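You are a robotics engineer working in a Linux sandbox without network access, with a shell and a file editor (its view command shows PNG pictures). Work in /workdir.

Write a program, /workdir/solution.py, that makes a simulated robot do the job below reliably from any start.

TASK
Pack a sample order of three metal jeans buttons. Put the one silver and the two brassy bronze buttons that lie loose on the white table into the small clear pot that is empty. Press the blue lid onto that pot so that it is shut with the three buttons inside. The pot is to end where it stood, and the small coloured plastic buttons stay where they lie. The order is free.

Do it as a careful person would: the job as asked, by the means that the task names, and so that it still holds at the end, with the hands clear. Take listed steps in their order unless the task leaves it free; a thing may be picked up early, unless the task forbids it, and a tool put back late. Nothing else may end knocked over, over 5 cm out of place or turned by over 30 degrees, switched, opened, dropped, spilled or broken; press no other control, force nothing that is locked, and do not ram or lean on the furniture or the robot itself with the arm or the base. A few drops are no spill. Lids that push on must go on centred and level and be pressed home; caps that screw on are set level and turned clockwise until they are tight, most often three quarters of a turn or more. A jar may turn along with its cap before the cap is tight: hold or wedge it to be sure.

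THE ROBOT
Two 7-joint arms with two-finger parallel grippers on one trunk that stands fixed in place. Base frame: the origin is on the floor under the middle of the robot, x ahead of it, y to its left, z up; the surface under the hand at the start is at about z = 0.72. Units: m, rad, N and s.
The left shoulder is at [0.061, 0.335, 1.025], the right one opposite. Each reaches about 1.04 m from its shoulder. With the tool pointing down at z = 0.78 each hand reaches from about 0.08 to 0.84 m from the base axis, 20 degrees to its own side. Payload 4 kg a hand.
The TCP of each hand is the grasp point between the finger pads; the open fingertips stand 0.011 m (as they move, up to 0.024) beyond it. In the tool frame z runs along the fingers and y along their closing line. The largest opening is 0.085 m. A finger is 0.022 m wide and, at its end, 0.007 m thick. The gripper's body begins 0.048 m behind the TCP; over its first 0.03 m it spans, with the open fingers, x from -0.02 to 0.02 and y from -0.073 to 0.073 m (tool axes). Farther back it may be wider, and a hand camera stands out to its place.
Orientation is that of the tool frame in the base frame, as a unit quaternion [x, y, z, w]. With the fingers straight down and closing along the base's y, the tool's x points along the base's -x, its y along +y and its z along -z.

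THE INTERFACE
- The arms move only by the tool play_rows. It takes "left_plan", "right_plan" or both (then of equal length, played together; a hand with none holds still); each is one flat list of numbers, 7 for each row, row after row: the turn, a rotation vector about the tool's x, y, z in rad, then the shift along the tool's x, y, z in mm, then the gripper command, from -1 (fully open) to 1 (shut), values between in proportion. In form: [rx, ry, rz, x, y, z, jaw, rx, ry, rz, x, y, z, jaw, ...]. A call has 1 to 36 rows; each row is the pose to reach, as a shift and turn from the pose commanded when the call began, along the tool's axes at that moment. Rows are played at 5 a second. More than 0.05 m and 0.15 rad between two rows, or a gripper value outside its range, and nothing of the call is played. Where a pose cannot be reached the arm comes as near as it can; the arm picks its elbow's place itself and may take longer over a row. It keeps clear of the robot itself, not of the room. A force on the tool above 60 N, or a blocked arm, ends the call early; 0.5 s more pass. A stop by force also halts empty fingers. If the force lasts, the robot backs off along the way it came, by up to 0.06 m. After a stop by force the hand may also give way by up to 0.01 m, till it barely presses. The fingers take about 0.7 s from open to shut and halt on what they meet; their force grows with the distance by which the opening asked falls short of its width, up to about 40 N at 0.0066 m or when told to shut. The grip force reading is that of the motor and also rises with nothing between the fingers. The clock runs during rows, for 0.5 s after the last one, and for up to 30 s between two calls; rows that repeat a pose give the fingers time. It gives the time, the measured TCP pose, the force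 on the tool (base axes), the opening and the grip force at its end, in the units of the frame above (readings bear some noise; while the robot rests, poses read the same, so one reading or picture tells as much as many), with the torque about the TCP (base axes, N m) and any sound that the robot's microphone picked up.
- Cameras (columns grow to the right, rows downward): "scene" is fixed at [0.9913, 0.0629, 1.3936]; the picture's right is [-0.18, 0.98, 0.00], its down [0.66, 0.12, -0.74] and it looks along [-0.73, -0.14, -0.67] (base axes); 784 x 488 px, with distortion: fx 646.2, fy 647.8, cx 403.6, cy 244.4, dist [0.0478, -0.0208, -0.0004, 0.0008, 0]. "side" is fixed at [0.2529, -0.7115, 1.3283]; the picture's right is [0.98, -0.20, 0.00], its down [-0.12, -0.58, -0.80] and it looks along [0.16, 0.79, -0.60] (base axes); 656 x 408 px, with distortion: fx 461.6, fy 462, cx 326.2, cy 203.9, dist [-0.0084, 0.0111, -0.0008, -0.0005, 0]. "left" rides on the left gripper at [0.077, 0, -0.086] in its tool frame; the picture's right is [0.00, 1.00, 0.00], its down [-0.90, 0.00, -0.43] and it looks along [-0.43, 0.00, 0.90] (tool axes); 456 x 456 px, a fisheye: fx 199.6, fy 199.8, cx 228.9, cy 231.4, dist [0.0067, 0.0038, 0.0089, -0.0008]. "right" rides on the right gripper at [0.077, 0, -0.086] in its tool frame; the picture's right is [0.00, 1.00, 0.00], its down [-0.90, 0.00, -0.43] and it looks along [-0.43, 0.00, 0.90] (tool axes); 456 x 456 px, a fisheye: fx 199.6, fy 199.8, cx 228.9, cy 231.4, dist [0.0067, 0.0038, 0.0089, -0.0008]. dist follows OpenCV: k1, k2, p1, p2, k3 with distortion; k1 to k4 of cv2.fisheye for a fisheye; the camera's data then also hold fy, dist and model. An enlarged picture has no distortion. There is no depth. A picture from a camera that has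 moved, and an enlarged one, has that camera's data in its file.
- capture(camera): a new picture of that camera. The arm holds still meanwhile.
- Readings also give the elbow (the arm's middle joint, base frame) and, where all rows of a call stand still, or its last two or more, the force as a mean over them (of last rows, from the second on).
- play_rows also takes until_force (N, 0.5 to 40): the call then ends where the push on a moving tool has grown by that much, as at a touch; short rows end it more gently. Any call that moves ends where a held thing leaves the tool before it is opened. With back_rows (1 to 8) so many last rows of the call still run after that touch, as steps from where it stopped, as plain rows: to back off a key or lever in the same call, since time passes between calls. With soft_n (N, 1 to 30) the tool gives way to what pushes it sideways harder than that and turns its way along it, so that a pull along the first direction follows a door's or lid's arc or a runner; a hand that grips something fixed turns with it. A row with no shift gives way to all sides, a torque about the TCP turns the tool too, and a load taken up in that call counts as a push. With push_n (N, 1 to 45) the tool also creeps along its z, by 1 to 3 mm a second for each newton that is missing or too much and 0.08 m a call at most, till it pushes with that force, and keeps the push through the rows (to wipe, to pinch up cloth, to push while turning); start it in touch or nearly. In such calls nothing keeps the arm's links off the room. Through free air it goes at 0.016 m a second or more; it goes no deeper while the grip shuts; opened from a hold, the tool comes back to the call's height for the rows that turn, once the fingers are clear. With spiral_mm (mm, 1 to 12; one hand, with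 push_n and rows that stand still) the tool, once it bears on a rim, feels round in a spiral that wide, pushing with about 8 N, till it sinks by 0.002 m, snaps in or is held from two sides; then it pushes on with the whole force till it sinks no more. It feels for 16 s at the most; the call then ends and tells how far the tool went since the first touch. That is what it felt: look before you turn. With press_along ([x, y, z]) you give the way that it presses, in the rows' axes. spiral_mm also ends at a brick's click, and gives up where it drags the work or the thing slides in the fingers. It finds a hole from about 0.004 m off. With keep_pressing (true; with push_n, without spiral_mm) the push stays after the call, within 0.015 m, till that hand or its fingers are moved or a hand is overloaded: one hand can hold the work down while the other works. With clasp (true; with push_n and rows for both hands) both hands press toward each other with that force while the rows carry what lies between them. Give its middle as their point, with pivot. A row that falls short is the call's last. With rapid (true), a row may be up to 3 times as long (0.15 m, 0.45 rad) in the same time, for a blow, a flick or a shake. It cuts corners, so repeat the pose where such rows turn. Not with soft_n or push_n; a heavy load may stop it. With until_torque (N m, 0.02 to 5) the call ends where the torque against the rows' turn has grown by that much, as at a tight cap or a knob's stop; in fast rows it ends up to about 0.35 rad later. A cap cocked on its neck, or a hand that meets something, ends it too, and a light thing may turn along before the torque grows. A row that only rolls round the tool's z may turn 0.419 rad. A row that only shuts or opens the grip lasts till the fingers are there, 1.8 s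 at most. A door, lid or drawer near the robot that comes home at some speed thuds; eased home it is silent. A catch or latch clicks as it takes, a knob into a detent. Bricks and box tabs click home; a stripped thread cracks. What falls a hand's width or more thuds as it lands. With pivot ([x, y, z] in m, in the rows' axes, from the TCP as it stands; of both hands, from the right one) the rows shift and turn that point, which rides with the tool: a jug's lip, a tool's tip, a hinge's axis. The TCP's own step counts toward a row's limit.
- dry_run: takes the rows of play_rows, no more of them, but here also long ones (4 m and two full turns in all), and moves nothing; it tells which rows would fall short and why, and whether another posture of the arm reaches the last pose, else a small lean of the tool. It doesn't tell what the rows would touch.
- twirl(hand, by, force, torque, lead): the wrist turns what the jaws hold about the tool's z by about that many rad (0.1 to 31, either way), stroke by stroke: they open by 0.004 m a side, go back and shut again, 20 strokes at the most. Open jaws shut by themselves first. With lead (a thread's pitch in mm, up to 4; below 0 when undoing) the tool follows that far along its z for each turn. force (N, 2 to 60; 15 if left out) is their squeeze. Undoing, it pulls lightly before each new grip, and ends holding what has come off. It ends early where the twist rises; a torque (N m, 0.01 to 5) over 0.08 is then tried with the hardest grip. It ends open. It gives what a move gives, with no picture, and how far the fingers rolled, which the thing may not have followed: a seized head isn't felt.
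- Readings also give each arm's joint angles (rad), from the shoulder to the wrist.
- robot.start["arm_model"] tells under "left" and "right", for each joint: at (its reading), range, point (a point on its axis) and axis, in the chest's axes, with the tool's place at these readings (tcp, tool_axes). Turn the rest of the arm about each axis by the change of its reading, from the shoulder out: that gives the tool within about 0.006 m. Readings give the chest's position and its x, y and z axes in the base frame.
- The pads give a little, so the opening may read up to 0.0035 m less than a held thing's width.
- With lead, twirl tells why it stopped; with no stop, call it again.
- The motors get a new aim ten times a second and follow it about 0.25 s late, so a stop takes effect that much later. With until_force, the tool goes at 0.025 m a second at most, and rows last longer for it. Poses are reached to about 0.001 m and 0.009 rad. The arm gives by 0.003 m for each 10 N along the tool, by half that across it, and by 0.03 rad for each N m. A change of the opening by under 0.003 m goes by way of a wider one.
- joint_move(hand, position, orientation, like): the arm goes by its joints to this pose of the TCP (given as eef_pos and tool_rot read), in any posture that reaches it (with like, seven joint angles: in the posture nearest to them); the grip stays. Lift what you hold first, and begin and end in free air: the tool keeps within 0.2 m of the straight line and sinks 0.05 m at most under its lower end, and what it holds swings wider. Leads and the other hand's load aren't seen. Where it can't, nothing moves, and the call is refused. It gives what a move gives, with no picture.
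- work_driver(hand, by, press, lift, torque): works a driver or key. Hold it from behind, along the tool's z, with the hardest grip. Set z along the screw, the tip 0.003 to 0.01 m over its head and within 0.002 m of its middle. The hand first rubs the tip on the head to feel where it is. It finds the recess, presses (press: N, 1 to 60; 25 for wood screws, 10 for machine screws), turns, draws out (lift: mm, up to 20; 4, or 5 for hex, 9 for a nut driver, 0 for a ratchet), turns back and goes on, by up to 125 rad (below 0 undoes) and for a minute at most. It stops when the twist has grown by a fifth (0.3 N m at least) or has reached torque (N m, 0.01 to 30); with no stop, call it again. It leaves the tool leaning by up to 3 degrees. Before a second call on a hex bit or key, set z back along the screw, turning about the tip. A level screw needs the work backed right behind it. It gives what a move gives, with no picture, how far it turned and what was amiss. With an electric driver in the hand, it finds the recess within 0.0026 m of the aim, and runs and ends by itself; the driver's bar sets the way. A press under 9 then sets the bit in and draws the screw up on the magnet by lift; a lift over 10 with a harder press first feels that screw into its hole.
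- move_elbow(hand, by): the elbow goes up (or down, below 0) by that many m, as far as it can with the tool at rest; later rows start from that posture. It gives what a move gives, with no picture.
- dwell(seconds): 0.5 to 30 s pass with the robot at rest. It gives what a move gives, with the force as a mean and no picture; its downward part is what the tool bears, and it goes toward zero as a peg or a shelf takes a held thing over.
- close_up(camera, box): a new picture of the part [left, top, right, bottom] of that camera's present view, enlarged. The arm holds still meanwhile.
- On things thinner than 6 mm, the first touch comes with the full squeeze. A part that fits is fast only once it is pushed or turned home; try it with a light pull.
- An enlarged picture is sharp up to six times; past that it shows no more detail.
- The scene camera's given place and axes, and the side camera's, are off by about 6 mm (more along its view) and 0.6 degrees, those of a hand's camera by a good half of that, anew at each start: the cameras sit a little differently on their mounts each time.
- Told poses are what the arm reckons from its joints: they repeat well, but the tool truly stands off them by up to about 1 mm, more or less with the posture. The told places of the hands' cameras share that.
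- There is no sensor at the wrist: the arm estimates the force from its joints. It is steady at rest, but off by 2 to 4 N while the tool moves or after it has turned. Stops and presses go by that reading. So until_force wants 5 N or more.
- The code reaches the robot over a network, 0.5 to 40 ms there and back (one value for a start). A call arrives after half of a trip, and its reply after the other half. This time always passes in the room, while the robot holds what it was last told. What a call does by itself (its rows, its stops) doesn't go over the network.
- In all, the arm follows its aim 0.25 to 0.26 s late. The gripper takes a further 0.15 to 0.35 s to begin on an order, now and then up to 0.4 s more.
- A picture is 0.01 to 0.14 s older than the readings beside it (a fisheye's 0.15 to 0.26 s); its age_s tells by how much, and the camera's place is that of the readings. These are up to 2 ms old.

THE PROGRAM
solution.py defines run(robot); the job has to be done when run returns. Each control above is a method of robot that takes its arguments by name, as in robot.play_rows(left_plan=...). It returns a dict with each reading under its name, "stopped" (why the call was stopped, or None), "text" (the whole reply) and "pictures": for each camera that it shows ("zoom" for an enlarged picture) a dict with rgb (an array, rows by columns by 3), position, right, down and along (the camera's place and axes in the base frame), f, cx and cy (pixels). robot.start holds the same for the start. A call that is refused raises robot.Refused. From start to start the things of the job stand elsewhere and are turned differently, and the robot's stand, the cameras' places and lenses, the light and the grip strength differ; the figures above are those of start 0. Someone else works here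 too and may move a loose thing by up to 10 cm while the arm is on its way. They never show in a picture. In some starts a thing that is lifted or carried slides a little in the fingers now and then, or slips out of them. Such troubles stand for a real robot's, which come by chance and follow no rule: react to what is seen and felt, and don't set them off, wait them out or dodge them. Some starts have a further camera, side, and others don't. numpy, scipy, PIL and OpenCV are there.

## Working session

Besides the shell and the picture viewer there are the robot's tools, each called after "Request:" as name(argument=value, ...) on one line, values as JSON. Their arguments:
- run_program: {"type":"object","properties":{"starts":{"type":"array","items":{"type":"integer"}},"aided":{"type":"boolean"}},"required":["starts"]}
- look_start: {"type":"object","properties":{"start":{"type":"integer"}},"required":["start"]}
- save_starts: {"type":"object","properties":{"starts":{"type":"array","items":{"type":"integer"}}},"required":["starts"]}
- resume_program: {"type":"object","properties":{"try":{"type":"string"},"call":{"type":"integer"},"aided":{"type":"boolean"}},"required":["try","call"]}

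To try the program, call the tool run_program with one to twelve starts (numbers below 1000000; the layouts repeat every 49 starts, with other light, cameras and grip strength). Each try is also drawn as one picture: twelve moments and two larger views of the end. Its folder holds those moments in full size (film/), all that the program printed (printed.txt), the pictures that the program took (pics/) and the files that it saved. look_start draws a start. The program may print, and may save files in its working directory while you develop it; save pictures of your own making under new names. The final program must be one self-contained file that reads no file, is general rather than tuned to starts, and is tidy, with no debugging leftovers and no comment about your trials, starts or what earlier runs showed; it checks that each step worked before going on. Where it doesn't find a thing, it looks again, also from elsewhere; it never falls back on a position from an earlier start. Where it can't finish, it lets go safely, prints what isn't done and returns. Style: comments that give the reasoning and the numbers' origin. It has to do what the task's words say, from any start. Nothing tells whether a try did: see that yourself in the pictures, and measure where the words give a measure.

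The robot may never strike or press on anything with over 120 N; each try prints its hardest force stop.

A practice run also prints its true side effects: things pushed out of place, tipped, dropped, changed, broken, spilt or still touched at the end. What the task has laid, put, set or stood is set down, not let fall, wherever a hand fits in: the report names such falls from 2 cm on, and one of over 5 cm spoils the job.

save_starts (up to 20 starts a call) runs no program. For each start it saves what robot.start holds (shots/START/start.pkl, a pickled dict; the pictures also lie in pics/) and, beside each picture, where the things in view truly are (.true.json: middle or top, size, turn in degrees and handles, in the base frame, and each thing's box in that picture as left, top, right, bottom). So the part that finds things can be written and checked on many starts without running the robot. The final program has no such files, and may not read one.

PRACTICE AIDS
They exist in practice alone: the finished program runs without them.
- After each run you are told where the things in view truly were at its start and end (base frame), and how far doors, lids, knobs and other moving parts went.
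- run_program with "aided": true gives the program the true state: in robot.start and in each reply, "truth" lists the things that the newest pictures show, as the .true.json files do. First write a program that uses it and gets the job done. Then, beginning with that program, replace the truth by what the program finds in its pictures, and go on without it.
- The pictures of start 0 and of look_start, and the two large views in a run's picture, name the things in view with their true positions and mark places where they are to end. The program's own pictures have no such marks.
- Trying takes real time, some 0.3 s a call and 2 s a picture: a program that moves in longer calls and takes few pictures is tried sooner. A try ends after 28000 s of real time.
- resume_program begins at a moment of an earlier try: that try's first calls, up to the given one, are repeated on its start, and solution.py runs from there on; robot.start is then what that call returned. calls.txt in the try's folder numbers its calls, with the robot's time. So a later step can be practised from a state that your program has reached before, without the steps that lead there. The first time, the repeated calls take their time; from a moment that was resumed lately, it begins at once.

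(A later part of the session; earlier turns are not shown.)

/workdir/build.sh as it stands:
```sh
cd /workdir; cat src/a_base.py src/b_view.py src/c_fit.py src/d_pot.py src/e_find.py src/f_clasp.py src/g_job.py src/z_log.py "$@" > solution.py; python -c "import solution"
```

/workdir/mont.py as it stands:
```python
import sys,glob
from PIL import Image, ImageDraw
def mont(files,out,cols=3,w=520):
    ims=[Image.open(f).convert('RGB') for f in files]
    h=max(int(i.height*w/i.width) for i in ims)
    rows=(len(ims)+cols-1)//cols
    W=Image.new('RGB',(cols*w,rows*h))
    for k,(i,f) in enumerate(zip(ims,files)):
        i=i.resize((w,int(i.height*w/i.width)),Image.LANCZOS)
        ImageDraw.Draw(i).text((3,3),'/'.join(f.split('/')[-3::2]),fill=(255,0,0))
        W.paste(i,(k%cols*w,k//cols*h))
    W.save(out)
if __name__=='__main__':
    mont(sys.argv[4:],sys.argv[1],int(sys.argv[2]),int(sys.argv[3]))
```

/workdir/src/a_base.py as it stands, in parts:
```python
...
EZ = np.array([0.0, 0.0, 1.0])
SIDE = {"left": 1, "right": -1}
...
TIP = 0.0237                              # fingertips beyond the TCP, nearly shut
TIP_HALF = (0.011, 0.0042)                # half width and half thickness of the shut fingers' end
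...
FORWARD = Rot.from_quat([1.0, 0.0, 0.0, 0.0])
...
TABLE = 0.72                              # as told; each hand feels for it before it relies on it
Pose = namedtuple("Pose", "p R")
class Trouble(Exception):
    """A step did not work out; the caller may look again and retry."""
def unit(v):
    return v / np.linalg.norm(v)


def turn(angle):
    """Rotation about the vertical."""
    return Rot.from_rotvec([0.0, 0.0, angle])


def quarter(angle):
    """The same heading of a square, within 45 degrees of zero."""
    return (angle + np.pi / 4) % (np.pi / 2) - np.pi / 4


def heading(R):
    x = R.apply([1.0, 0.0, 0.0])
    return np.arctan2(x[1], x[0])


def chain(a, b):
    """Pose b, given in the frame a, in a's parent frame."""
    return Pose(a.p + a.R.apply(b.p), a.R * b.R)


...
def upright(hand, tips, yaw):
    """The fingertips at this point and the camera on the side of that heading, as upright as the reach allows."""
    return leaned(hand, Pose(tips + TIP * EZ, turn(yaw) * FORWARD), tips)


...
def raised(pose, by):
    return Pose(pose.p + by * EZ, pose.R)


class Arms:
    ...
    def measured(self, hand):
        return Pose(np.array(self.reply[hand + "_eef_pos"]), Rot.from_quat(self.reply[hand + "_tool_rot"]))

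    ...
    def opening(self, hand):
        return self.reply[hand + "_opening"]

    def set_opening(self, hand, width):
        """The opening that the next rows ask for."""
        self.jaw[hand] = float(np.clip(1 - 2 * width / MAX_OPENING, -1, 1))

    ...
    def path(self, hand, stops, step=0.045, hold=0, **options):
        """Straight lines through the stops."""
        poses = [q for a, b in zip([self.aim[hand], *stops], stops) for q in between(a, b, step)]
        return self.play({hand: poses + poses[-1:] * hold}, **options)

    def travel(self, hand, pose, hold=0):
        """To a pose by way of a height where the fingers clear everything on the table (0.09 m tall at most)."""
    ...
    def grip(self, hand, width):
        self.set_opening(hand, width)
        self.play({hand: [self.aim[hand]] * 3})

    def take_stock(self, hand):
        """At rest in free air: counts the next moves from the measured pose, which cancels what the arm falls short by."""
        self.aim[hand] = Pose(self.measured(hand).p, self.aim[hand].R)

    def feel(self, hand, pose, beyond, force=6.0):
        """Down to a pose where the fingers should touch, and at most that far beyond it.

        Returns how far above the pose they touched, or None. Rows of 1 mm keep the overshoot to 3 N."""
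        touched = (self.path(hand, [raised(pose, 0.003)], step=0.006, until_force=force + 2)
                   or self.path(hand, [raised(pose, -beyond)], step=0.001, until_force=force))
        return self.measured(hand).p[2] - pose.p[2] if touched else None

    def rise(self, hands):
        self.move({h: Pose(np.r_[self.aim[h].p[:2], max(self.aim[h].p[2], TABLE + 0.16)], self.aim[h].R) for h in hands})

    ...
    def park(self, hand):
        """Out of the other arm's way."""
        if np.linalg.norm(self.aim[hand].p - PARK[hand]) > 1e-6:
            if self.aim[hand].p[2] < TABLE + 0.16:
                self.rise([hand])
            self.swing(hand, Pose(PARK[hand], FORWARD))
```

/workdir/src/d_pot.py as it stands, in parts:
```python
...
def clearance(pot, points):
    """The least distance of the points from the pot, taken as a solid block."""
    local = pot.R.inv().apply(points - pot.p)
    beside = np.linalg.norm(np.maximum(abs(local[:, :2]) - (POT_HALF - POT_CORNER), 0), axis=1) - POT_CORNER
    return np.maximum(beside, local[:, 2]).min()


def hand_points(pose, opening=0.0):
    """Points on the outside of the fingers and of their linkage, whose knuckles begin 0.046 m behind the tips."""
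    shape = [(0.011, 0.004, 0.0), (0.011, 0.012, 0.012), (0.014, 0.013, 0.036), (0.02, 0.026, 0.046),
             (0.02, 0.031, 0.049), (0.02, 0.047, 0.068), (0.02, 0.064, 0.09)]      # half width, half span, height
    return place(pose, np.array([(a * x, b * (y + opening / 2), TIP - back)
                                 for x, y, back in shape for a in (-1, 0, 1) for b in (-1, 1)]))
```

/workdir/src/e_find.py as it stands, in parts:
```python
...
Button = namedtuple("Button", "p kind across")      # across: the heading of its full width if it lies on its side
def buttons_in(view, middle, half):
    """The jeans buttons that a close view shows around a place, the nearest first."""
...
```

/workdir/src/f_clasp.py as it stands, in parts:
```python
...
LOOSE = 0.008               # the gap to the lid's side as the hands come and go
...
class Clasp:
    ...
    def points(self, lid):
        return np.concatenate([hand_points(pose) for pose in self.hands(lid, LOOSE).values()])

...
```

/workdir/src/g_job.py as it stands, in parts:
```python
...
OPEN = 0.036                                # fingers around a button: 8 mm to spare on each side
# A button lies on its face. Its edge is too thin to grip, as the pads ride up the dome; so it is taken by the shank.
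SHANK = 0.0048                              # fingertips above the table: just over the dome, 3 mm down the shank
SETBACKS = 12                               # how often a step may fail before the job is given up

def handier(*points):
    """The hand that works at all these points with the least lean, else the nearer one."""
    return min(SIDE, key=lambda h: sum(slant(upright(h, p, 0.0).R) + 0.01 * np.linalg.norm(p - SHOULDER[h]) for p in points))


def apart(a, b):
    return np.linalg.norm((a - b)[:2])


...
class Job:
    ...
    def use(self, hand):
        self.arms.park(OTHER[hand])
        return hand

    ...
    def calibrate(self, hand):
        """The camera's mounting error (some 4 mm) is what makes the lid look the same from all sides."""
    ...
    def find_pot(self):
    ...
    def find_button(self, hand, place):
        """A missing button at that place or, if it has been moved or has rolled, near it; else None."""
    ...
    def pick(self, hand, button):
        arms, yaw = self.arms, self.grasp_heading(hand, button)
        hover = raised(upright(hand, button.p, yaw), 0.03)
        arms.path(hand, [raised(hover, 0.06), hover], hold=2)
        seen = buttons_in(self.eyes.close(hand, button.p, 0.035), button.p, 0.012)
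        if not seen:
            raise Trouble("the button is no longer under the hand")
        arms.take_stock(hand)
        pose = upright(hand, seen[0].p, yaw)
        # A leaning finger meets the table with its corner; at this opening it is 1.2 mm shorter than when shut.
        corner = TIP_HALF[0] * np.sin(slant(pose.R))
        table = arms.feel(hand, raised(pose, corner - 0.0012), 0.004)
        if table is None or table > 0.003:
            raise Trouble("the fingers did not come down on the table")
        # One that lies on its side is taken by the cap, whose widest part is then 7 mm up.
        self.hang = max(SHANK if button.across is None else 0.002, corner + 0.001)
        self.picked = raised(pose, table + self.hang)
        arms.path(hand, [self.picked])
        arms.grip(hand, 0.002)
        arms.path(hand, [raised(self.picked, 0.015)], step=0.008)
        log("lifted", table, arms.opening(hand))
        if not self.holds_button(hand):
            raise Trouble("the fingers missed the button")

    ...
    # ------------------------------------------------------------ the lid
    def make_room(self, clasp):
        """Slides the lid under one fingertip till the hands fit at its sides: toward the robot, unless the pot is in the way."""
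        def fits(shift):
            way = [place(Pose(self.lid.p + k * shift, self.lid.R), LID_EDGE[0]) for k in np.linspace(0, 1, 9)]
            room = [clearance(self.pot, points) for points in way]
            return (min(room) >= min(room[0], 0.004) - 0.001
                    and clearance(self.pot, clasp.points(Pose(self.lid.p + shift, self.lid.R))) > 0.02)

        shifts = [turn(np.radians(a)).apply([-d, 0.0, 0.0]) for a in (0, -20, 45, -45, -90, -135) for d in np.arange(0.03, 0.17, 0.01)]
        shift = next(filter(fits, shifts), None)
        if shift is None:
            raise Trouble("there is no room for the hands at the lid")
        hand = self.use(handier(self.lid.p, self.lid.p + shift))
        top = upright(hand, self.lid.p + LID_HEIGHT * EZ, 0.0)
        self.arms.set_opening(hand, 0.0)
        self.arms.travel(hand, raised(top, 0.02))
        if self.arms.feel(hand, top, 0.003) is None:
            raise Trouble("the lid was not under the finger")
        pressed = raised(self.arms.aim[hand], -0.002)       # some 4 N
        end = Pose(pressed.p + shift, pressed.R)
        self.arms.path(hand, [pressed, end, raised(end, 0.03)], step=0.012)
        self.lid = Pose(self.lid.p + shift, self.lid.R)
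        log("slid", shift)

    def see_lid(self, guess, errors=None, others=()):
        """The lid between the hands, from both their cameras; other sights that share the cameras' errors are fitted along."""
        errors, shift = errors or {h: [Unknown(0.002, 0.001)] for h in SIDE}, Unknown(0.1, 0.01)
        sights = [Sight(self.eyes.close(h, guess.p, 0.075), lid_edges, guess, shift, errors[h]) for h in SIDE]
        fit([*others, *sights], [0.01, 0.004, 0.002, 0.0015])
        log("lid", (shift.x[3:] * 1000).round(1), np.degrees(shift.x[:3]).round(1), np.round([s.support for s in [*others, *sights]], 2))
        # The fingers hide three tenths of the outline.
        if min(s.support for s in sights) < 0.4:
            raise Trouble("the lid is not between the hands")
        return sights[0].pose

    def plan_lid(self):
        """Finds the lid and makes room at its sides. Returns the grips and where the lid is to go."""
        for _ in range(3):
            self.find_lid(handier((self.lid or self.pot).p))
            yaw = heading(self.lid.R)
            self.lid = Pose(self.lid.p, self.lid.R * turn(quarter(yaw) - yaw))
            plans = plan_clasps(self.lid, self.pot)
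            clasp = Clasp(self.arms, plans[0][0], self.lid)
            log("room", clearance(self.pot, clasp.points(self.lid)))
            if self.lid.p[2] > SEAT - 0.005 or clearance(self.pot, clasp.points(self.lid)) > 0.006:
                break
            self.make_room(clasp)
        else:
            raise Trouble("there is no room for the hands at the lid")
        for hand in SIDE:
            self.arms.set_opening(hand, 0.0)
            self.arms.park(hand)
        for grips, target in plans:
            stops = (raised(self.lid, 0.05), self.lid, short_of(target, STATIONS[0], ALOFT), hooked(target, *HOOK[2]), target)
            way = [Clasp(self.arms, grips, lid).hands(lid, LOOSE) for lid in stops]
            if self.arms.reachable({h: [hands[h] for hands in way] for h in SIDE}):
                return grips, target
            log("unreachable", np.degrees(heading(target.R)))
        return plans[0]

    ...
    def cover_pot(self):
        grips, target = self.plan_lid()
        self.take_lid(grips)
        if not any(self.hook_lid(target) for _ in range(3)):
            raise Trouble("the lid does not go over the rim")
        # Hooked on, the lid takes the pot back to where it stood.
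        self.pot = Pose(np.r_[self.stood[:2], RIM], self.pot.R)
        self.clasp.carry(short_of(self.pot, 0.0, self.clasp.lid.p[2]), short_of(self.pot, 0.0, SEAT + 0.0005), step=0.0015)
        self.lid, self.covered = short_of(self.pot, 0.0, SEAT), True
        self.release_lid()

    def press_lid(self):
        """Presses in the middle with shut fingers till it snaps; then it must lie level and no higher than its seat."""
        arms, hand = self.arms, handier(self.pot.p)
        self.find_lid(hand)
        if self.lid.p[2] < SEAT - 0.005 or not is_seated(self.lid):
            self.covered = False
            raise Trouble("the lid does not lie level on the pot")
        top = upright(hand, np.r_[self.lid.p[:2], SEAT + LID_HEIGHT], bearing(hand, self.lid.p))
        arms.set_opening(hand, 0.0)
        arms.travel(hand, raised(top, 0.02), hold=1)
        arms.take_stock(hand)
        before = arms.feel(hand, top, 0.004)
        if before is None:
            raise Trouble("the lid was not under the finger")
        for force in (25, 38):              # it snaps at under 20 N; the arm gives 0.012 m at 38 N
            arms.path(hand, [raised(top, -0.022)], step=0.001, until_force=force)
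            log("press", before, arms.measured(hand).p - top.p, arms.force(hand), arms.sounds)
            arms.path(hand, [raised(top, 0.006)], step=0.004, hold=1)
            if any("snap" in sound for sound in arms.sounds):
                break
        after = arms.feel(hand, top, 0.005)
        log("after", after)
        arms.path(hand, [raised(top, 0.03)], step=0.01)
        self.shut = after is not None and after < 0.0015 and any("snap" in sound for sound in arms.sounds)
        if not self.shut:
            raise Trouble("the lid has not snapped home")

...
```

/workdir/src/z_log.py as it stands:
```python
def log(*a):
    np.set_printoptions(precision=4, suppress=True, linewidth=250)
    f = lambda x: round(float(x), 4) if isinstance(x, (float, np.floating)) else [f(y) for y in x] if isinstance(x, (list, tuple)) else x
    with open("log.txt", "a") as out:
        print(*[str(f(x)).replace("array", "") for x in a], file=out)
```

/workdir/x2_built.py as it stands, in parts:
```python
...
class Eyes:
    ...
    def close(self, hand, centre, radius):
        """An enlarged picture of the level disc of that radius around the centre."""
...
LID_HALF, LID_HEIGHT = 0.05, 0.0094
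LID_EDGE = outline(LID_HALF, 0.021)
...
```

```bash
cd /workdir && cp solution.py best_026.py; cat runs/026_start0/log.txt | cut -c1-170; echo; tail -32 runs/026_start17/log.txt | cut -c1-170
```

```text
calibrate left 1.0 [0.5696 0.2    0.72  ]
calibrate right 1.0 [0.5715 0.2002 0.72  ]
survey [[6.0, ([0.383, 0.068])], [5.0, ([ 0.415, -0.315])], [4.3, ([0.458, 0.113])], [1.0, ([ 0.434, -0.39 ])], [1.0, ([0.703, 0.087])], [1.0, ([0.756, 0.136])], [1.0, ([
pot right [ 0.5778 -0.0524] -18.0 1.0
button left [0.3825 0.0676] [[([0.3807, 0.0666]), 'silver', None]]
lifted 0.0 0.006
pot right [ 0.5779 -0.0522] -18.1 1.0
packed []
button right [0.4534 0.0104] [[([0.444 , 0.0198]), 'silver', None]]
lifted 0.0001 0.0056
pot right [ 0.5776 -0.0524] -18.1 1.0
packed []
button right [ 0.4921 -0.0464] [[([ 0.4883, -0.039 ]), 'silver', None]]
lifted 0.0003 0.0068
pot right [ 0.5782 -0.0516] -18.1 1.0
down [-0.0004 -0.0005 -0.0003] 0.0068
pot right [ 0.5778 -0.0522] -18.0 1.0
packed [['silver', None]]
button right [ 0.4148 -0.3152] [[([ 0.415 , -0.3194]), 'bronze', None]]
lifted 0.0004 0.0056
pot right [ 0.5777 -0.0512] -18.1 0.9451
down [ 0.0001 -0.0009  0.0005] 0.0056
pot right [ 0.5777 -0.0521] -18.0 1.0
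packed [['silver', None], ['bronze', None]]
button left [0.4583 0.1127] [[([0.4565, 0.1121]), 'bronze', None]]
lifted 0.0001 0.0064
pot left [ 0.5759 -0.0513] -17.8 0.9634
down [ 0.0002  0.     -0.0001] 0.0064
pot left [ 0.5756 -0.0522] -17.9 0.9634
packed [['silver', 2.1588], ['bronze', None], ['bronze', None]]
room 0.0398
lid [ 1.  -0.5  0.7] [-0.   0.2 -0.1] [0.82 0.82]
lid [ 0.7 -0.   0.2] [ 0.7 -0.  -0.4] [0.7  0.72]
lid [-0.3 -0.7  0.5] [-0.5  0.9 -0.4] [0.85 1.   0.7  0.72]
lid [ 0.2  0.6 -0.3] [-0.1  0.1  0.4] [0.82 1.   0.38 0.43 0.7  0.72]
lid [-0.1  0.6 -0.4] [ 0.4  1.  -0. ] [0.7  0.72]
hooked True [ 0.5795 -0.0601  0.7614] [ 0.0003  0.0006 -0.0005]
loose lid [ 0.5783 -0.0525  0.7603] [  0.4566   0.2386 -17.2081] [1.0, 1.0, 1.0]
loose lid [ 0.5786 -0.0527  0.7603] [  0.4591   0.1882 -17.4225] [1.0, 1.0, 1.0]
loose lid [ 0.5785 -0.0525  0.7602] [  0.4975   0.2313 -17.4477] [1.0, 1.0, 1.0]
loose lid [ 0.5785 -0.0525  0.7602] [  0.4944   0.1944 -17.5075] [1.0, 1.0, 1.0]
loose lid [ 0.5785 -0.0525  0.7602] [  0.4695   0.2193 -17.5446] [1.0, 1.0, 1.0]
press -0.0002 [ 0.0014  0.0006 -0.0002] [-0.8  0.3  0.6] ['snap']
after -0.0001

lifted 0.0005 0.006
pot right [0.5227 0.0202] -38.0 1.0
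down [-0.0001  0.0005 -0.0005] 0.006
pot right [0.5228 0.0195] -37.9 1.0
packed [['bronze', None]]
button left [ 0.2761 -0.2418] [[([ 0.2759, -0.246 ]), 'silver', None]]
lifted 0.0004 0.006
pot left [0.5223 0.0199] -37.9 0.9207
down [ 0.0004 -0.0002 -0.0002] 0.006
pot left [0.5222 0.0197] -38.0 1.0
packed [['silver', None], ['bronze', None]]
button left [0.3648 0.02  ] [[([0.3614, 0.0186]), 'bronze', None]]
lifted 0.0003 0.006
pot left [0.5225 0.0197] -37.9 0.9695
down [-0.     -0.0001  0.0001] 0.006
pot left [0.5222 0.0195] -38.0 1.0
packed [['bronze', None], ['silver', None], ['bronze', None]]
room -0.0136
slid [-0.09  0.    0.  ]
room -0.0025
slid [-0.04  0.    0.  ]
room 0.0073
lid [ 0.3 -0.5  0.7] [-0.1  0.1  0.1] [0.81 0.82]
lid [ 0.7 -1.3 -0.1] [ 0.5  0.  -0.2] [0.7  0.72]
lid [-0.6  0.8  0.5] [ 0.1  0.2 -0.3] [1.   1.   0.7  0.72]
lid [-0.1 -0.4 -0.3] [-0.  -0.1  0.2] [1.   1.   0.43 0.44 0.7  0.72]
lid [-0.3  1.3 -0.6] [-0.3  0.3  0.5] [0.7  0.72]
hooked True [0.5224 0.0118 0.7612] [ 0.0005  0.0007 -0.0013]
loose lid [0.5224 0.0204 0.7599] [  0.1823   0.0321 -37.9533] [1.0, 1.0, 1.0]
loose lid [0.5228 0.0201 0.7601] [  0.0778   0.0812 -37.9779] [1.0, 1.0, 1.0]
press 0.0003 [ 0.0015 -0.0001 -0.001 ] [-0.4 -0.3  2.8] ['snap']
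after -0.001
```

View /workdir/runs/026_start0/film.png

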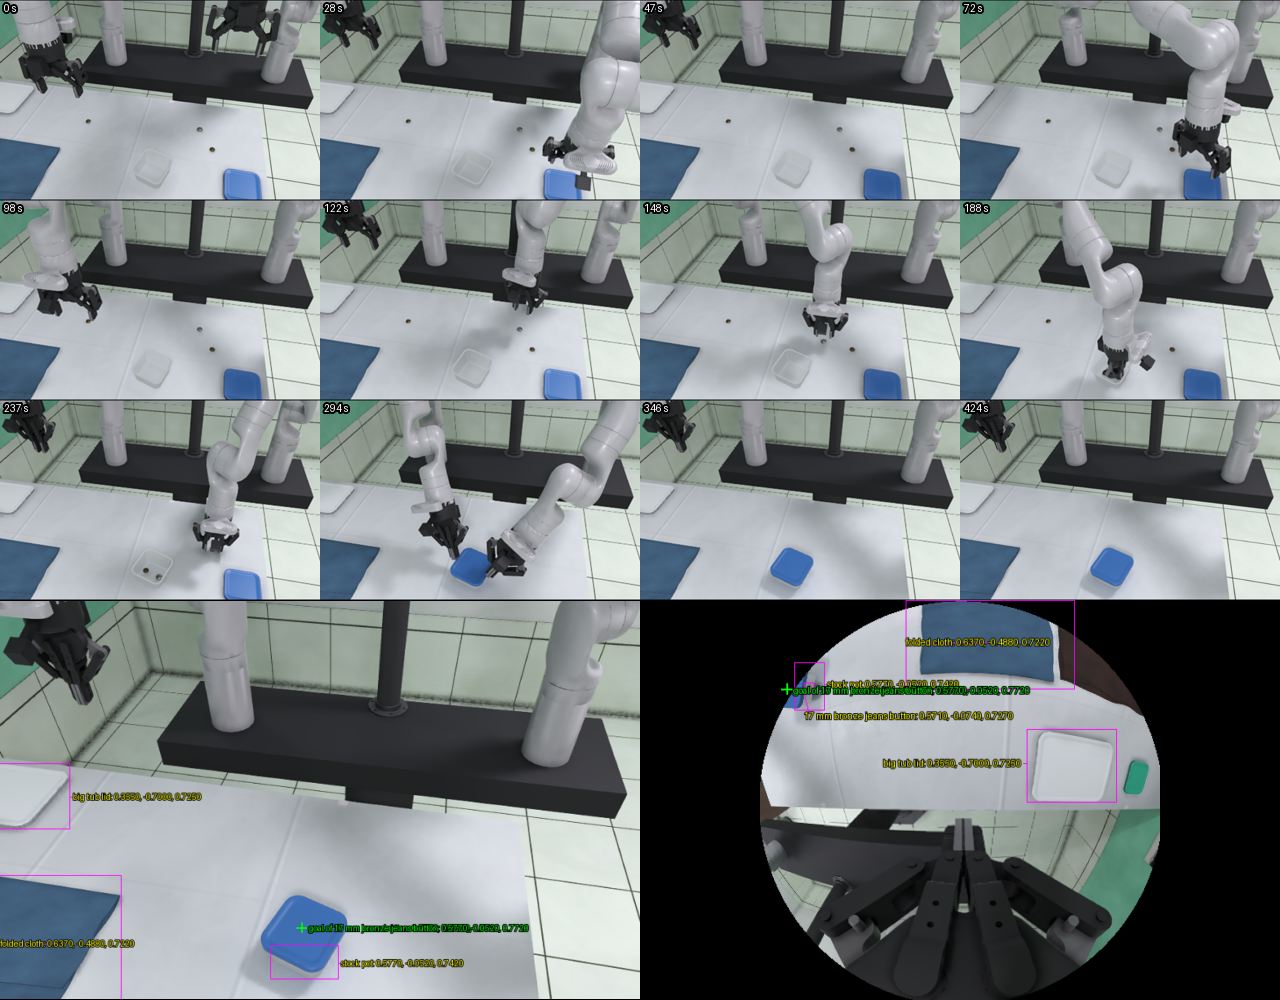

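```bash
cd /workdir
cat > x1.py <<'EOF'


def run(robot):
    job = Job(robot); arms = job.arms
    for hand in SIDE: arms.park(hand)
    def truth():
        return robot.capture(camera="scene")["truth"]
    T = truth()
    btn = [t for t in T if t["name"] == "20 mm jeans button"] + [t for t in T if "17 mm bronze" in t["name"] and t["centre"][0] < 0.6][:1]
    for t in btn:
        p = home = np.r_[t["centre"][:2], TABLE]; name = t["name"]
        hand = job.use(handier(p))
        res = {}
        for k in range(2):
         for var in [(4.8, 2), (4.8, 4.5), (3.8, 2), (3.8, 4.5)]:
          out = ""
          try:
            arms.set_opening(hand, OPEN)
            pose = upright(hand, p, 0.0)
            arms.travel(hand, raised(pose, 0.012), hold=1)
            arms.take_stock(hand)
            h = arms.feel(hand, raised(pose, -0.0012), 0.004)
            z = raised(pose, h + var[0] / 1000)
            arms.path(hand, [z])
            arms.grip(hand, var[1] / 1000)
            out = f"{arms.opening(hand)*1000:.1f}/{arms.reply[hand + '_grip_force']:.0f}/{(arms.measured(hand).p[2]-pose.p[2]-h)*1000:.1f}"
            a = Pose(np.r_[home[:2], z.p[2] + 0.015], z.R); b = Pose(a.p + [0.03, -0.04, 0.02], z.R * turn(0.7))
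            arms.path(hand, [raised(z, 0.015)], step=0.008)
            for i in range(3):
                job.eyes.close(hand, chain(arms.aim[hand], Pose(TIP * EZ, FORWARD)).p, 0.015) if i != 1 and k == 0 and var[1] == 2 else None
                arms.path(hand, [a, b, a], step=0.03)
                out += f">{arms.opening(hand)*1000:.1f}"
            arms.path(hand, [raised(a, -0.0145)], step=0.008)
          except Trouble as e:
            out += " LOST" if "left" in str(e) else str(e)
          res.setdefault(var, []).append(out)
          arms.grip(hand, OPEN)
          arms.path(hand, [raised(arms.aim[hand], 0.02)])
          near = [q for q in job.eyes.arms.robot.capture(camera=hand)["truth"] if q["name"] == name]
          near = min(near, key=lambda q: apart(np.array(q["centre"]), p))
          p = np.r_[near["centre"][:2], TABLE]
          if near.get("tilt", 0) > 10: print("tilted", near); break
        for v in res: print(name[:5], v, *res[v])
EOF
sh build.sh x1.py
```

```text
(no output)
```

Request:
run_program(starts=[0,17], aided=true)

```text
start 0: the program ran to its end; ended at 361 s after 209 calls; force stops 0; side effects: none; picture: runs/027_start0/film.png
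truly, at the start (base frame, m): 20 mm jeans button middle [0.38, 0.067, 0.724], turned 15.0 degrees; stock pot middle [0.576, -0.052, 0.742], turned -18.0 degrees; 17 mm bronze jeans button middle [0.456, 0.113, 0.724], turned 33.0 degrees; 17 mm bronze jeans button middle [0.413, -0.319, 0.724], turned 109.0 degrees; folded cloth middle [0.637, -0.488, 0.722], its own corners [[0.762, -0.606, 0.721], [0.762, -0.363, 0.721], [0.696, -0.362, 0.722], [0.686, -0.614, 0.721]], 61% lying open; 13 mm shank button middle [0.75, -0.16, 0.723], turned 140.0 degrees; pot lid middle [0.57, 0.2, 0.725], turned 90.0 degrees; 14 mm shank button middle [0.84, -0.305, 0.723], turned 172.0 degrees; marker cap middle [0.715, 0.11, 0.73], turned 80.0 degrees; big button tub middle [0.836, -0.531, 0.764], turned 88.0 degrees
truly, at the end (base frame, m): 20 mm jeans button middle [0.414, 0.035, 0.724], turned -91.0 degrees; stock pot middle [0.576, -0.052, 0.742], turned -18.0 degrees; 17 mm bronze jeans button middle [0.456, 0.114, 0.724], turned 1.0 degrees; 17 mm bronze jeans button middle [0.413, -0.319, 0.724], turned 109.0 degrees; pot lid middle [0.57, 0.2, 0.725], turned 90.0 degrees; marker cap middle [0.715, 0.11, 0.73], turned 80.0 degrees; packing slip middle [0.72, 0.195, 0.72], its own corners [[0.757, 0.143, 0.72], [0.757, 0.247, 0.72], [0.683, 0.247, 0.72], [0.683, 0.143, 0.72]], 100% lying open; marker pen middle [0.764, 0.103, 0.729], turned 80.0 degrees; big tub lid middle [0.355, -0.7, 0.725], turned 90.0 degrees; folded cloth middle [0.637, -0.488, 0.722], its own corners [[0.762, -0.606, 0.721], [0.762, -0.363, 0.721], [0.696, -0.362, 0.722], [0.686, -0.614, 0.721]], 61% lying open; 13 mm shank button middle [0.75, -0.16, 0.723], turned 140.0 degrees; sorting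 pot middle [0.855, 0.025, 0.742], turned 84.0 degrees; ink pad middle [0.85, 0.195, 0.728], turned 90.0 degrees
20 mm (4.8, 2) 6.0/38/5.1 LOST 6.4/39/5.1>6.4>6.4>6.4
20 mm (4.8, 4.5) 6.8/8/4.3>6.4>5.6 LOST 6.8/8/4.8>6.8>6.8>6.8
20 mm (3.8, 2) 6.0/38/3.9>6.0 LOST 6.8/39/3.6>6.8 LOST
20 mm (3.8, 4.5) 6.8/7/3.8>6.8>6.8>6.8 6.8/8/3.8>6.0>5.6 LOST
17 mm (4.8, 2) 6.4/38/4.8>6.4>6.4>6.4 5.6/38/4.6 LOST
17 mm (4.8, 4.5) 6.4/8/5.2>6.4>6.4>6.4 6.4/8/4.7>6.4>6.4>6.4
17 mm (3.8, 2) 6.8/39/3.7>6.8>5.6>5.6 5.6/38/4.1>5.6 LOST
17 mm (3.8, 4.5) 6.0/7/3.8>6.0>6.0>5.6 6.8/7/3.9>5.6>5.6>5.6

start 17: the program crashed; ended at 70 s after 35 calls; force stops 0; side effects: none; picture: runs/027_start17/film.png
truly, at the start (base frame, m): 20 mm jeans button middle [0.275, -0.245, 0.724], turned -43.0 degrees; stock pot middle [0.522, 0.02, 0.742], turned 52.0 degrees; 17 mm bronze jeans button middle [0.366, -0.024, 0.724], turned 54.0 degrees; 17 mm bronze jeans button middle [0.361, 0.019, 0.724], turned 5.0 degrees; pot lid middle [0.52, 0.15, 0.725], turned 90.0 degrees; packing slip middle [0.67, 0.145, 0.72], its own corners [[0.707, 0.093, 0.72], [0.707, 0.197, 0.72], [0.633, 0.197, 0.72], [0.633, 0.093, 0.72]], 100% lying open; marker cap middle [0.665, 0.06, 0.73], turned 80.0 degrees; 13 mm shank button middle [0.7, -0.21, 0.723], turned 140.0 degrees; marker pen middle [0.714, 0.053, 0.729], turned 80.0 degrees; ink pad middle [0.8, 0.145, 0.728], turned 90.0 degrees; 20 mm bronze jeans button middle [0.787, -0.036, 0.727], turned -150.0 degrees
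truly, at the end (base frame, m): 20 mm jeans button middle [0.274, -0.245, 0.724], turned -60.0 degrees; stock pot middle [0.522, 0.02, 0.742], turned 52.0 degrees; 17 mm bronze jeans button middle [0.366, -0.024, 0.724], turned 54.0 degrees; 17 mm bronze jeans button middle [0.361, 0.019, 0.724], turned 5.0 degrees; folded cloth middle [0.587, -0.538, 0.722], its own corners [[0.712, -0.656, 0.721], [0.712, -0.413, 0.721], [0.646, -0.412, 0.722], [0.636, -0.664, 0.721]], 61% lying open; big tub lid middle [0.305, -0.75, 0.725], turned 90.0 degrees; 13 mm shank button middle [0.7, -0.21, 0.723], turned 140.0 degrees
Traceback (most recent call last):
  File "solution.py", line 1331, in run
    z = raised(pose, h + var[0] / 1000)
                     ~~^~~~~~~~~~~~~~~
TypeError: unsupported operand type(s) for +: 'NoneType' and 'float'
```

```bash
cd /workdir && python mont.py v/a.png 4 300 $(ls runs/027_start0/pics/*zoom.png | head -8); sed -n 1,34p runs/027_start0/calls.txt | awk '{printf "%s:%s:%s ", $1,$2, substr($4,1,5)}'
```

```text
1:7.0:joint 2:14.2:joint 3:14.2:captu 4:14.2:dry_r 5:18.7:play_ 6:19.8:play_ 7:22.1:play_ 8:22.9:play_ 9:25.1:play_ 10:26.2:play_ 11:26.2:close 12:28.6:play_ 13:29.9:play_ 14:30.6:play_ 15:30.6:captu 16:30.6:dry_r 17:33.8:play_ 18:34.9:play_ 19:37.1:play_ 20:37.9:play_ 21:39.6:play_ 22:40.7:play_ 23:44.8:play_ 24:48.7:play_ 25:53.1:play_ 26:54.9:play_ 27:55.6:play_ 28:55.6:captu 29:56.5:play_ 30:57.6:play_ 31:59.9:play_ 32:60.6:play_ 33:62.8:play_ 34:63.9:play_ 
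```

View /workdir/v/a.png

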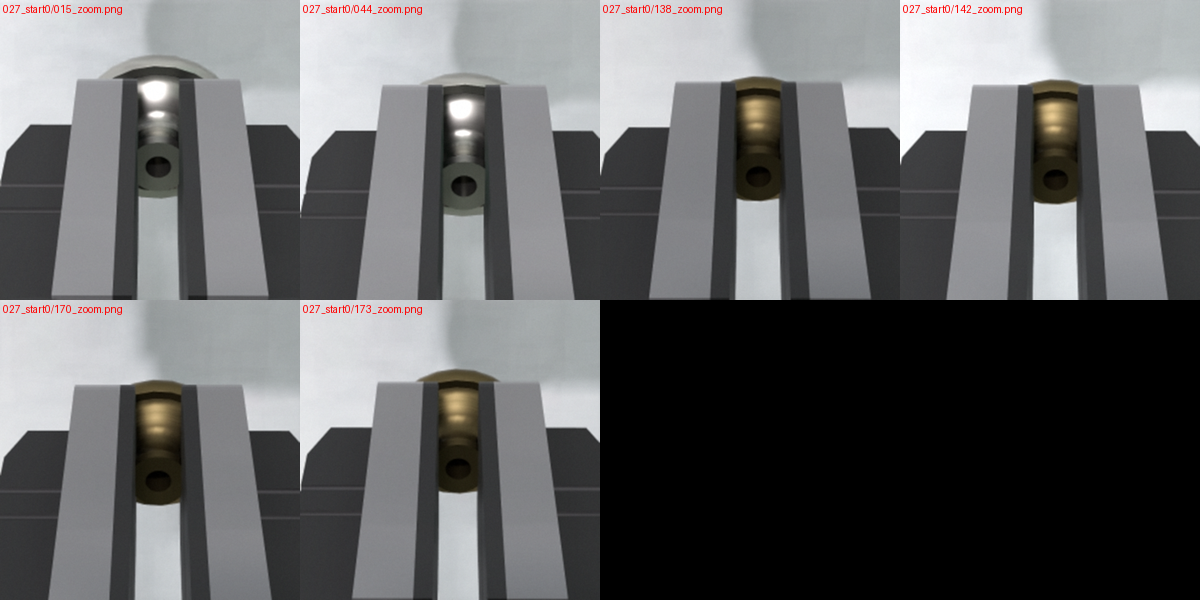

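```bash
cd /workdir && sed -i 's/h = arms.feel(hand, raised(pose, -0.0012), 0.004)/h = arms.feel(hand, raised(pose, -0.0012), 0.008)/; s/for k in range(2):/for k in range(1, 3):/' x1.py && sh build.sh x1.py
```

```text
(no output)
```

Request:
run_program(starts=[17,3], aided=true)

```text
start 17: the program ran to its end; ended at 405 s after 215 calls; force stops 0; side effects: none; picture: runs/028_start17/film.png
truly, at the start (base frame, m): 20 mm jeans button middle [0.275, -0.245, 0.724], turned -43.0 degrees; stock pot middle [0.522, 0.02, 0.742], turned 52.0 degrees; 17 mm bronze jeans button middle [0.366, -0.024, 0.724], turned 54.0 degrees; 17 mm bronze jeans button middle [0.361, 0.019, 0.724], turned 5.0 degrees; pot lid middle [0.52, 0.15, 0.725], turned 90.0 degrees; packing slip middle [0.67, 0.145, 0.72], its own corners [[0.707, 0.093, 0.72], [0.707, 0.197, 0.72], [0.633, 0.197, 0.72], [0.633, 0.093, 0.72]], 100% lying open; marker cap middle [0.665, 0.06, 0.73], turned 80.0 degrees; 13 mm shank button middle [0.7, -0.21, 0.723], turned 140.0 degrees; marker pen middle [0.714, 0.053, 0.729], turned 80.0 degrees; ink pad middle [0.8, 0.145, 0.728], turned 90.0 degrees; 20 mm bronze jeans button middle [0.787, -0.036, 0.727], turned -150.0 degrees
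truly, at the end (base frame, m): 20 mm jeans button middle [0.275, -0.244, 0.724], turned -60.0 degrees; stock pot middle [0.522, 0.02, 0.742], turned 52.0 degrees; 17 mm bronze jeans button middle [0.366, -0.024, 0.724], turned 60.0 degrees; 17 mm bronze jeans button middle [0.361, 0.019, 0.724], turned 5.0 degrees; pot lid middle [0.52, 0.15, 0.725], turned 90.0 degrees; marker cap middle [0.665, 0.06, 0.73], turned 80.0 degrees; packing slip middle [0.67, 0.145, 0.72], its own corners [[0.707, 0.093, 0.72], [0.707, 0.197, 0.72], [0.633, 0.197, 0.72], [0.633, 0.093, 0.72]], 100% lying open; marker pen middle [0.714, 0.053, 0.729], turned 80.0 degrees; 13 mm shank button middle [0.7, -0.21, 0.723], turned 140.0 degrees; 20 mm bronze jeans button middle [0.787, -0.014, 0.727], turned -98.0 degrees; 20 mm bronze jeans button middle [0.787, -0.036, 0.727], turned -150.0 degrees; sorting pot middle [0.805, -0.025, 0.742], turned 84.0 degrees; 20 mm bronze jeans button middle [0.805, -0.025, 0.727], turned 104.0 degrees
20 mm (4.8, 2) 6.0/11/4.8>6.0>6.0>6.0 6.0/25/4.4>6.0>6.0>6.0
20 mm (4.8, 4.5) 6.0/4/4.8>6.0>6.0>6.0 6.0/5/4.4>6.0>6.0>6.0
20 mm (3.8, 2) 6.0/25/4.0>6.0>6.0>6.0 6.0/25/3.9>6.0>6.0>6.0
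20 mm (3.8, 4.5) 6.0/5/4.0>6.0>6.0>6.0 6.0/5/3.8>6.0>6.0>6.0
17 mm (4.8, 2) 5.5/11/5.2>5.5>5.5>5.5 5.5/26/5.0>5.5>5.5>5.5
17 mm (4.8, 4.5) 6.0/4/4.4>6.0>6.0>6.0 5.5/5/4.9>5.5>5.5>5.5
17 mm (3.8, 2) 5.5/25/4.0>5.5>5.5>5.5 6.0/25/4.1>6.0>6.0>6.0
17 mm (3.8, 4.5) 6.0/5/3.9>6.0>6.0>6.0 6.0/4/3.9>6.0>6.0>6.0

start 3: the program ran to its end; ended at 253 s after 135 calls; force stops 0; side effects: none; picture: runs/028_start3/film.png
truly, at the start (base frame, m): 20 mm jeans button middle [0.301, -0.422, 0.724], turned -141.0 degrees; stock pot middle [0.54, -0.019, 0.742], turned 5.0 degrees; 17 mm bronze jeans button middle [0.361, 0.057, 0.724], turned -140.0 degrees; 17 mm bronze jeans button middle [0.298, 0.041, 0.724], turned 100.0 degrees; pot lid middle [0.52, 0.15, 0.725], turned 90.0 degrees; marker cap middle [0.665, 0.06, 0.73], turned 80.0 degrees; packing slip middle [0.67, 0.145, 0.72], its own corners [[0.707, 0.093, 0.72], [0.707, 0.197, 0.72], [0.633, 0.197, 0.72], [0.633, 0.093, 0.72]], 100% lying open; folded cloth middle [0.588, -0.538, 0.722], its own corners [[0.712, -0.656, 0.721], [0.712, -0.413, 0.721], [0.646, -0.412, 0.722], [0.637, -0.664, 0.721]], 61% lying open; 20 mm bronze jeans button middle [0.787, -0.036, 0.727], turned -150.0 degrees; marker pen middle [0.714, 0.053, 0.729], turned 80.0 degrees; 20 mm bronze jeans button middle [0.787, -0.014, 0.727], turned -98.0 degrees; sorting pot middle [0.805, -0.025, 0.742], turned 84.0 degrees; digital scale middle [0.865, -0.2, 0.729], turned 86.0 degrees
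truly, at the end (base frame, m): 20 mm jeans button middle [0.3, -0.422, 0.724], turned -120.0 degrees; stock pot middle [0.54, -0.019, 0.742], turned 5.0 degrees; 17 mm bronze jeans button middle [0.36, 0.06, 0.725], turned 47.0 degrees; 17 mm bronze jeans button middle [0.298, 0.041, 0.724], turned 100.0 degrees; pot lid middle [0.52, 0.15, 0.725], turned 90.0 degrees; marker cap middle [0.665, 0.06, 0.73], turned 80.0 degrees; packing slip middle [0.67, 0.145, 0.72], its own corners [[0.707, 0.093, 0.72], [0.707, 0.197, 0.72], [0.633, 0.197, 0.72], [0.633, 0.093, 0.72]], 100% lying open; folded cloth middle [0.588, -0.538, 0.722], its own corners [[0.712, -0.656, 0.721], [0.712, -0.413, 0.721], [0.646, -0.412, 0.722], [0.637, -0.664, 0.721]], 61% lying open; marker pen middle [0.714, 0.053, 0.729], turned 80.0 degrees; big tub lid middle [0.305, -0.75, 0.725], turned 90.0 degrees; 20 mm bronze jeans button middle [0.787, -0.014, 0.727], turned -98.0 degrees; 13 mm shank button middle [0.7, -0.21, 0.723], turned 140.0 degrees; 20 mm bronze jeans button middle [0.787, -0.036, 0.727], turned -150.0 degrees
20 mm (4.8, 2) 6.5/24/4.6>6.5>5.5 LOST 5.5/23/4.6>5.5>5.5>5.5
20 mm (4.8, 4.5) 5.5/4/5.0>5.5>5.5 LOST 5.5/4/4.5>5.5>5.5>5.5
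20 mm (3.8, 2) 6.1/23/4.0>6.1>5.5>5.5 6.1/24/3.8>6.1>6.1>5.5
20 mm (3.8, 4.5) 6.1/4/4.0>6.1>6.1>6.1 6.1/4/3.7>6.1>6.1>6.1
tilted {'name': '17 mm bronze jeans button', 'centre': [0.368, 0.012, 0.725], 'size': [0.017, 0.016, 0.008], 'yaw': 39.0, 'tilt': 130, 'foot_top_z': [0.714, 0.736]}
tilted {'name': '17 mm bronze jeans button', 'centre': [0.36, 0.06, 0.725], 'size': [0.017, 0.016, 0.008], 'yaw': 47.0, 'tilt': 133, 'foot_top_z': [0.714, 0.736]}
17 mm (4.8, 2) 6.5/24/4.3>6.1>5.5 LOST 16.7/24/4.9>16.7>16.7>16.7
```

```bash
cd /workdir && python - <<'EOF'
s=open('src/g_job.py').read()
s=s.replace("SHANK = 0.0048                              # fingertips above the table: just over the dome, 3 mm down the shank","SHANK = 0.004                               # fingertips above the table: at the dome's top, 4 mm down the shank")
s=s.replace("SETBACKS = 12 ","SETBACKS = 20 ")
s=s.replace("table = arms.feel(hand, raised(pose, corner - 0.0012), 0.004)","table = arms.feel(hand, raised(pose, corner - 0.0012))")
s=s.replace("arms.feel(hand, top, 0.004)","arms.feel(hand, top)").replace("arms.feel(hand, top, 0.005)","arms.feel(hand, top)")
s=s.replace("arms.grip(hand, 0.002)","arms.grip(hand, 0.0025)")
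i=s.index("    def make_room"); j=s.index("    def see_lid")
s=s[:i]+'''    def make_room(self, clasp):
        """Pushes the lid along the table till the hands fit at its sides: toward the robot, unless the pot is in the way."""
        hand, lid = handier(self.lid.p), self.lid
        for degrees, distance in itertools.product((180, 90, 0, -90), np.arange(0.03, 0.2, 0.01)):
            yaw = heading(lid.R) + np.radians(degrees)
            ahead = turn(yaw).apply([1.0, 0.0, 0.0])
            # The flat of the shut fingers meets the middle of the lid's side, 2 mm above the table.
            contact = np.r_[lid.p[:2], TABLE + 0.002] - ahead * (LID_HALF + TIP_HALF[1])
            facing = quarter((yaw + np.pi / 2 - np.pi / 8) / 2) * 2 + np.pi / 8
            start, end = (upright(hand, contact + ahead * d, facing) for d in (-LOOSE, distance))
            lids = [Pose(lid.p + ahead * d, lid.R) for d in np.linspace(0, distance, 9)]
            gaps = [clearance(self.pot, place(pose, LID_EDGE[0])) for pose in lids]
            if (min(gaps) > min(gaps[0], 0.005) - 0.001 and clearance(self.pot, hand_points(start)) > 0.004
                    and clearance(self.pot, clasp.points(lids[-1])) > 0.018):
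                break
        else:
            raise Trouble("there is no room for the hands at the lid")
        self.arms.set_opening(self.use(hand), 0.0)
        self.arms.travel(hand, raised(start, 0.05))
        if self.arms.path(hand, [start], step=0.006, until_force=7):
            raise Trouble("the fingers did not get down beside the lid")
        back = Pose(end.p - ahead * LOOSE, end.R)
        self.arms.path(hand, [end, back, raised(back, 0.05)], step=0.012)
        self.lid = lids[-1]
        log("slid", degrees, distance, self.lid.p)

'''+s[j:]
s=s.replace('''            log("room", clearance''','''            log("room", self.lid.p, np.degrees(yaw), clearance''')
s=s.replace('''        grips, target = self.plan_lid()
''','''        grips, target = self.plan_lid()
        self.arms.sounds.clear()
''')
open('src/g_job.py','w').write(s)
s=open('src/a_base.py').read()
s=s.replace('''    def feel(self, hand, pose, beyond, force=6.0):
        """Down to a pose where the fingers should touch, and at most that far beyond it.
''','''    def feel(self, hand, pose, force=6.0):
        """Down to a pose where the fingers should touch, and up to 0.01 m beyond it, since the arm gives.
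''').replace("[raised(pose, -beyond)]","[raised(pose, -0.01)]")
open('src/a_base.py','w').write(s)
EOF
cat > x4.py <<'EOF'


def run(robot):
    import pickle
    job = Job(robot); arms = job.arms
    for hand in SIDE: arms.park(hand)
    job.calibrate("left"); job.calibrate("right")
    job.find_pot()
    rng = np.random.default_rng(1)
    D = []
    close = job.eyes.close
    def spy(hand, centre, radius):
        v = close(hand, centre, radius)
        T = [t for t in robot.capture(camera=hand)["truth"] if "jeans" in t["name"] and apart(np.array(t["centre"]), centre) < 0.05]
        D.append(dict(pic=v.data, fix=v.fix, centre=centre, radius=radius, truth=T))
        return v
    job.eyes.close = spy
    for place in job.places[:2]:
        hand = job.use(handier(place)); home = np.r_[(place[:2] + job.pot.p[:2] * 0.3 - [0.03, 0]) / 1.3, TABLE]
        for k in range(7):
            n = len(D)
            b = job.find_button(hand, place)
            T = D[-1]["truth"]
            out = [k, [(t["name"][:2], t["centre"][:2], t["tilt"]) for t in T]]
            if b is None:
                print(*out, "NOT FOUND")
                T = [t for t in robot.capture(camera=hand)["truth"] if "jeans" in t["name"]]
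                t = min(T, key=lambda t: apart(np.array(t["centre"]), place))
                b = Button(np.r_[t["centre"][:2], TABLE], "x", None)
                if not buttons_in(job.eyes.close(hand, b.p, 0.05), b.p, 0.025): break
            try:
                job.pick(hand, b)
                print(*out, b.p[:2].round(3), b.kind, b.across and round(np.degrees(b.across)), "w", arms.opening(hand))
                pose = upright(hand, home + 0.03 * EZ, 0.0)
                lean = Rot.from_rotvec(unit(np.r_[rng.normal(size=2), 0]) * (0.6 if b.across is None else 0.1))
                arms.path(hand, [Pose(home + 0.03 * EZ + lean.apply(TIP * EZ), lean * turn(rng.uniform(-0.8, 0.8)) * pose.R)])
                arms.grip(hand, OPEN); place = home
            except Trouble as e:
                print(*out, b, e); place = b.p
                arms.rise([hand])
    pickle.dump(D, open("side.pkl", "wb"))
EOF
sh build.sh x4.py
```

```text
(no output)
```

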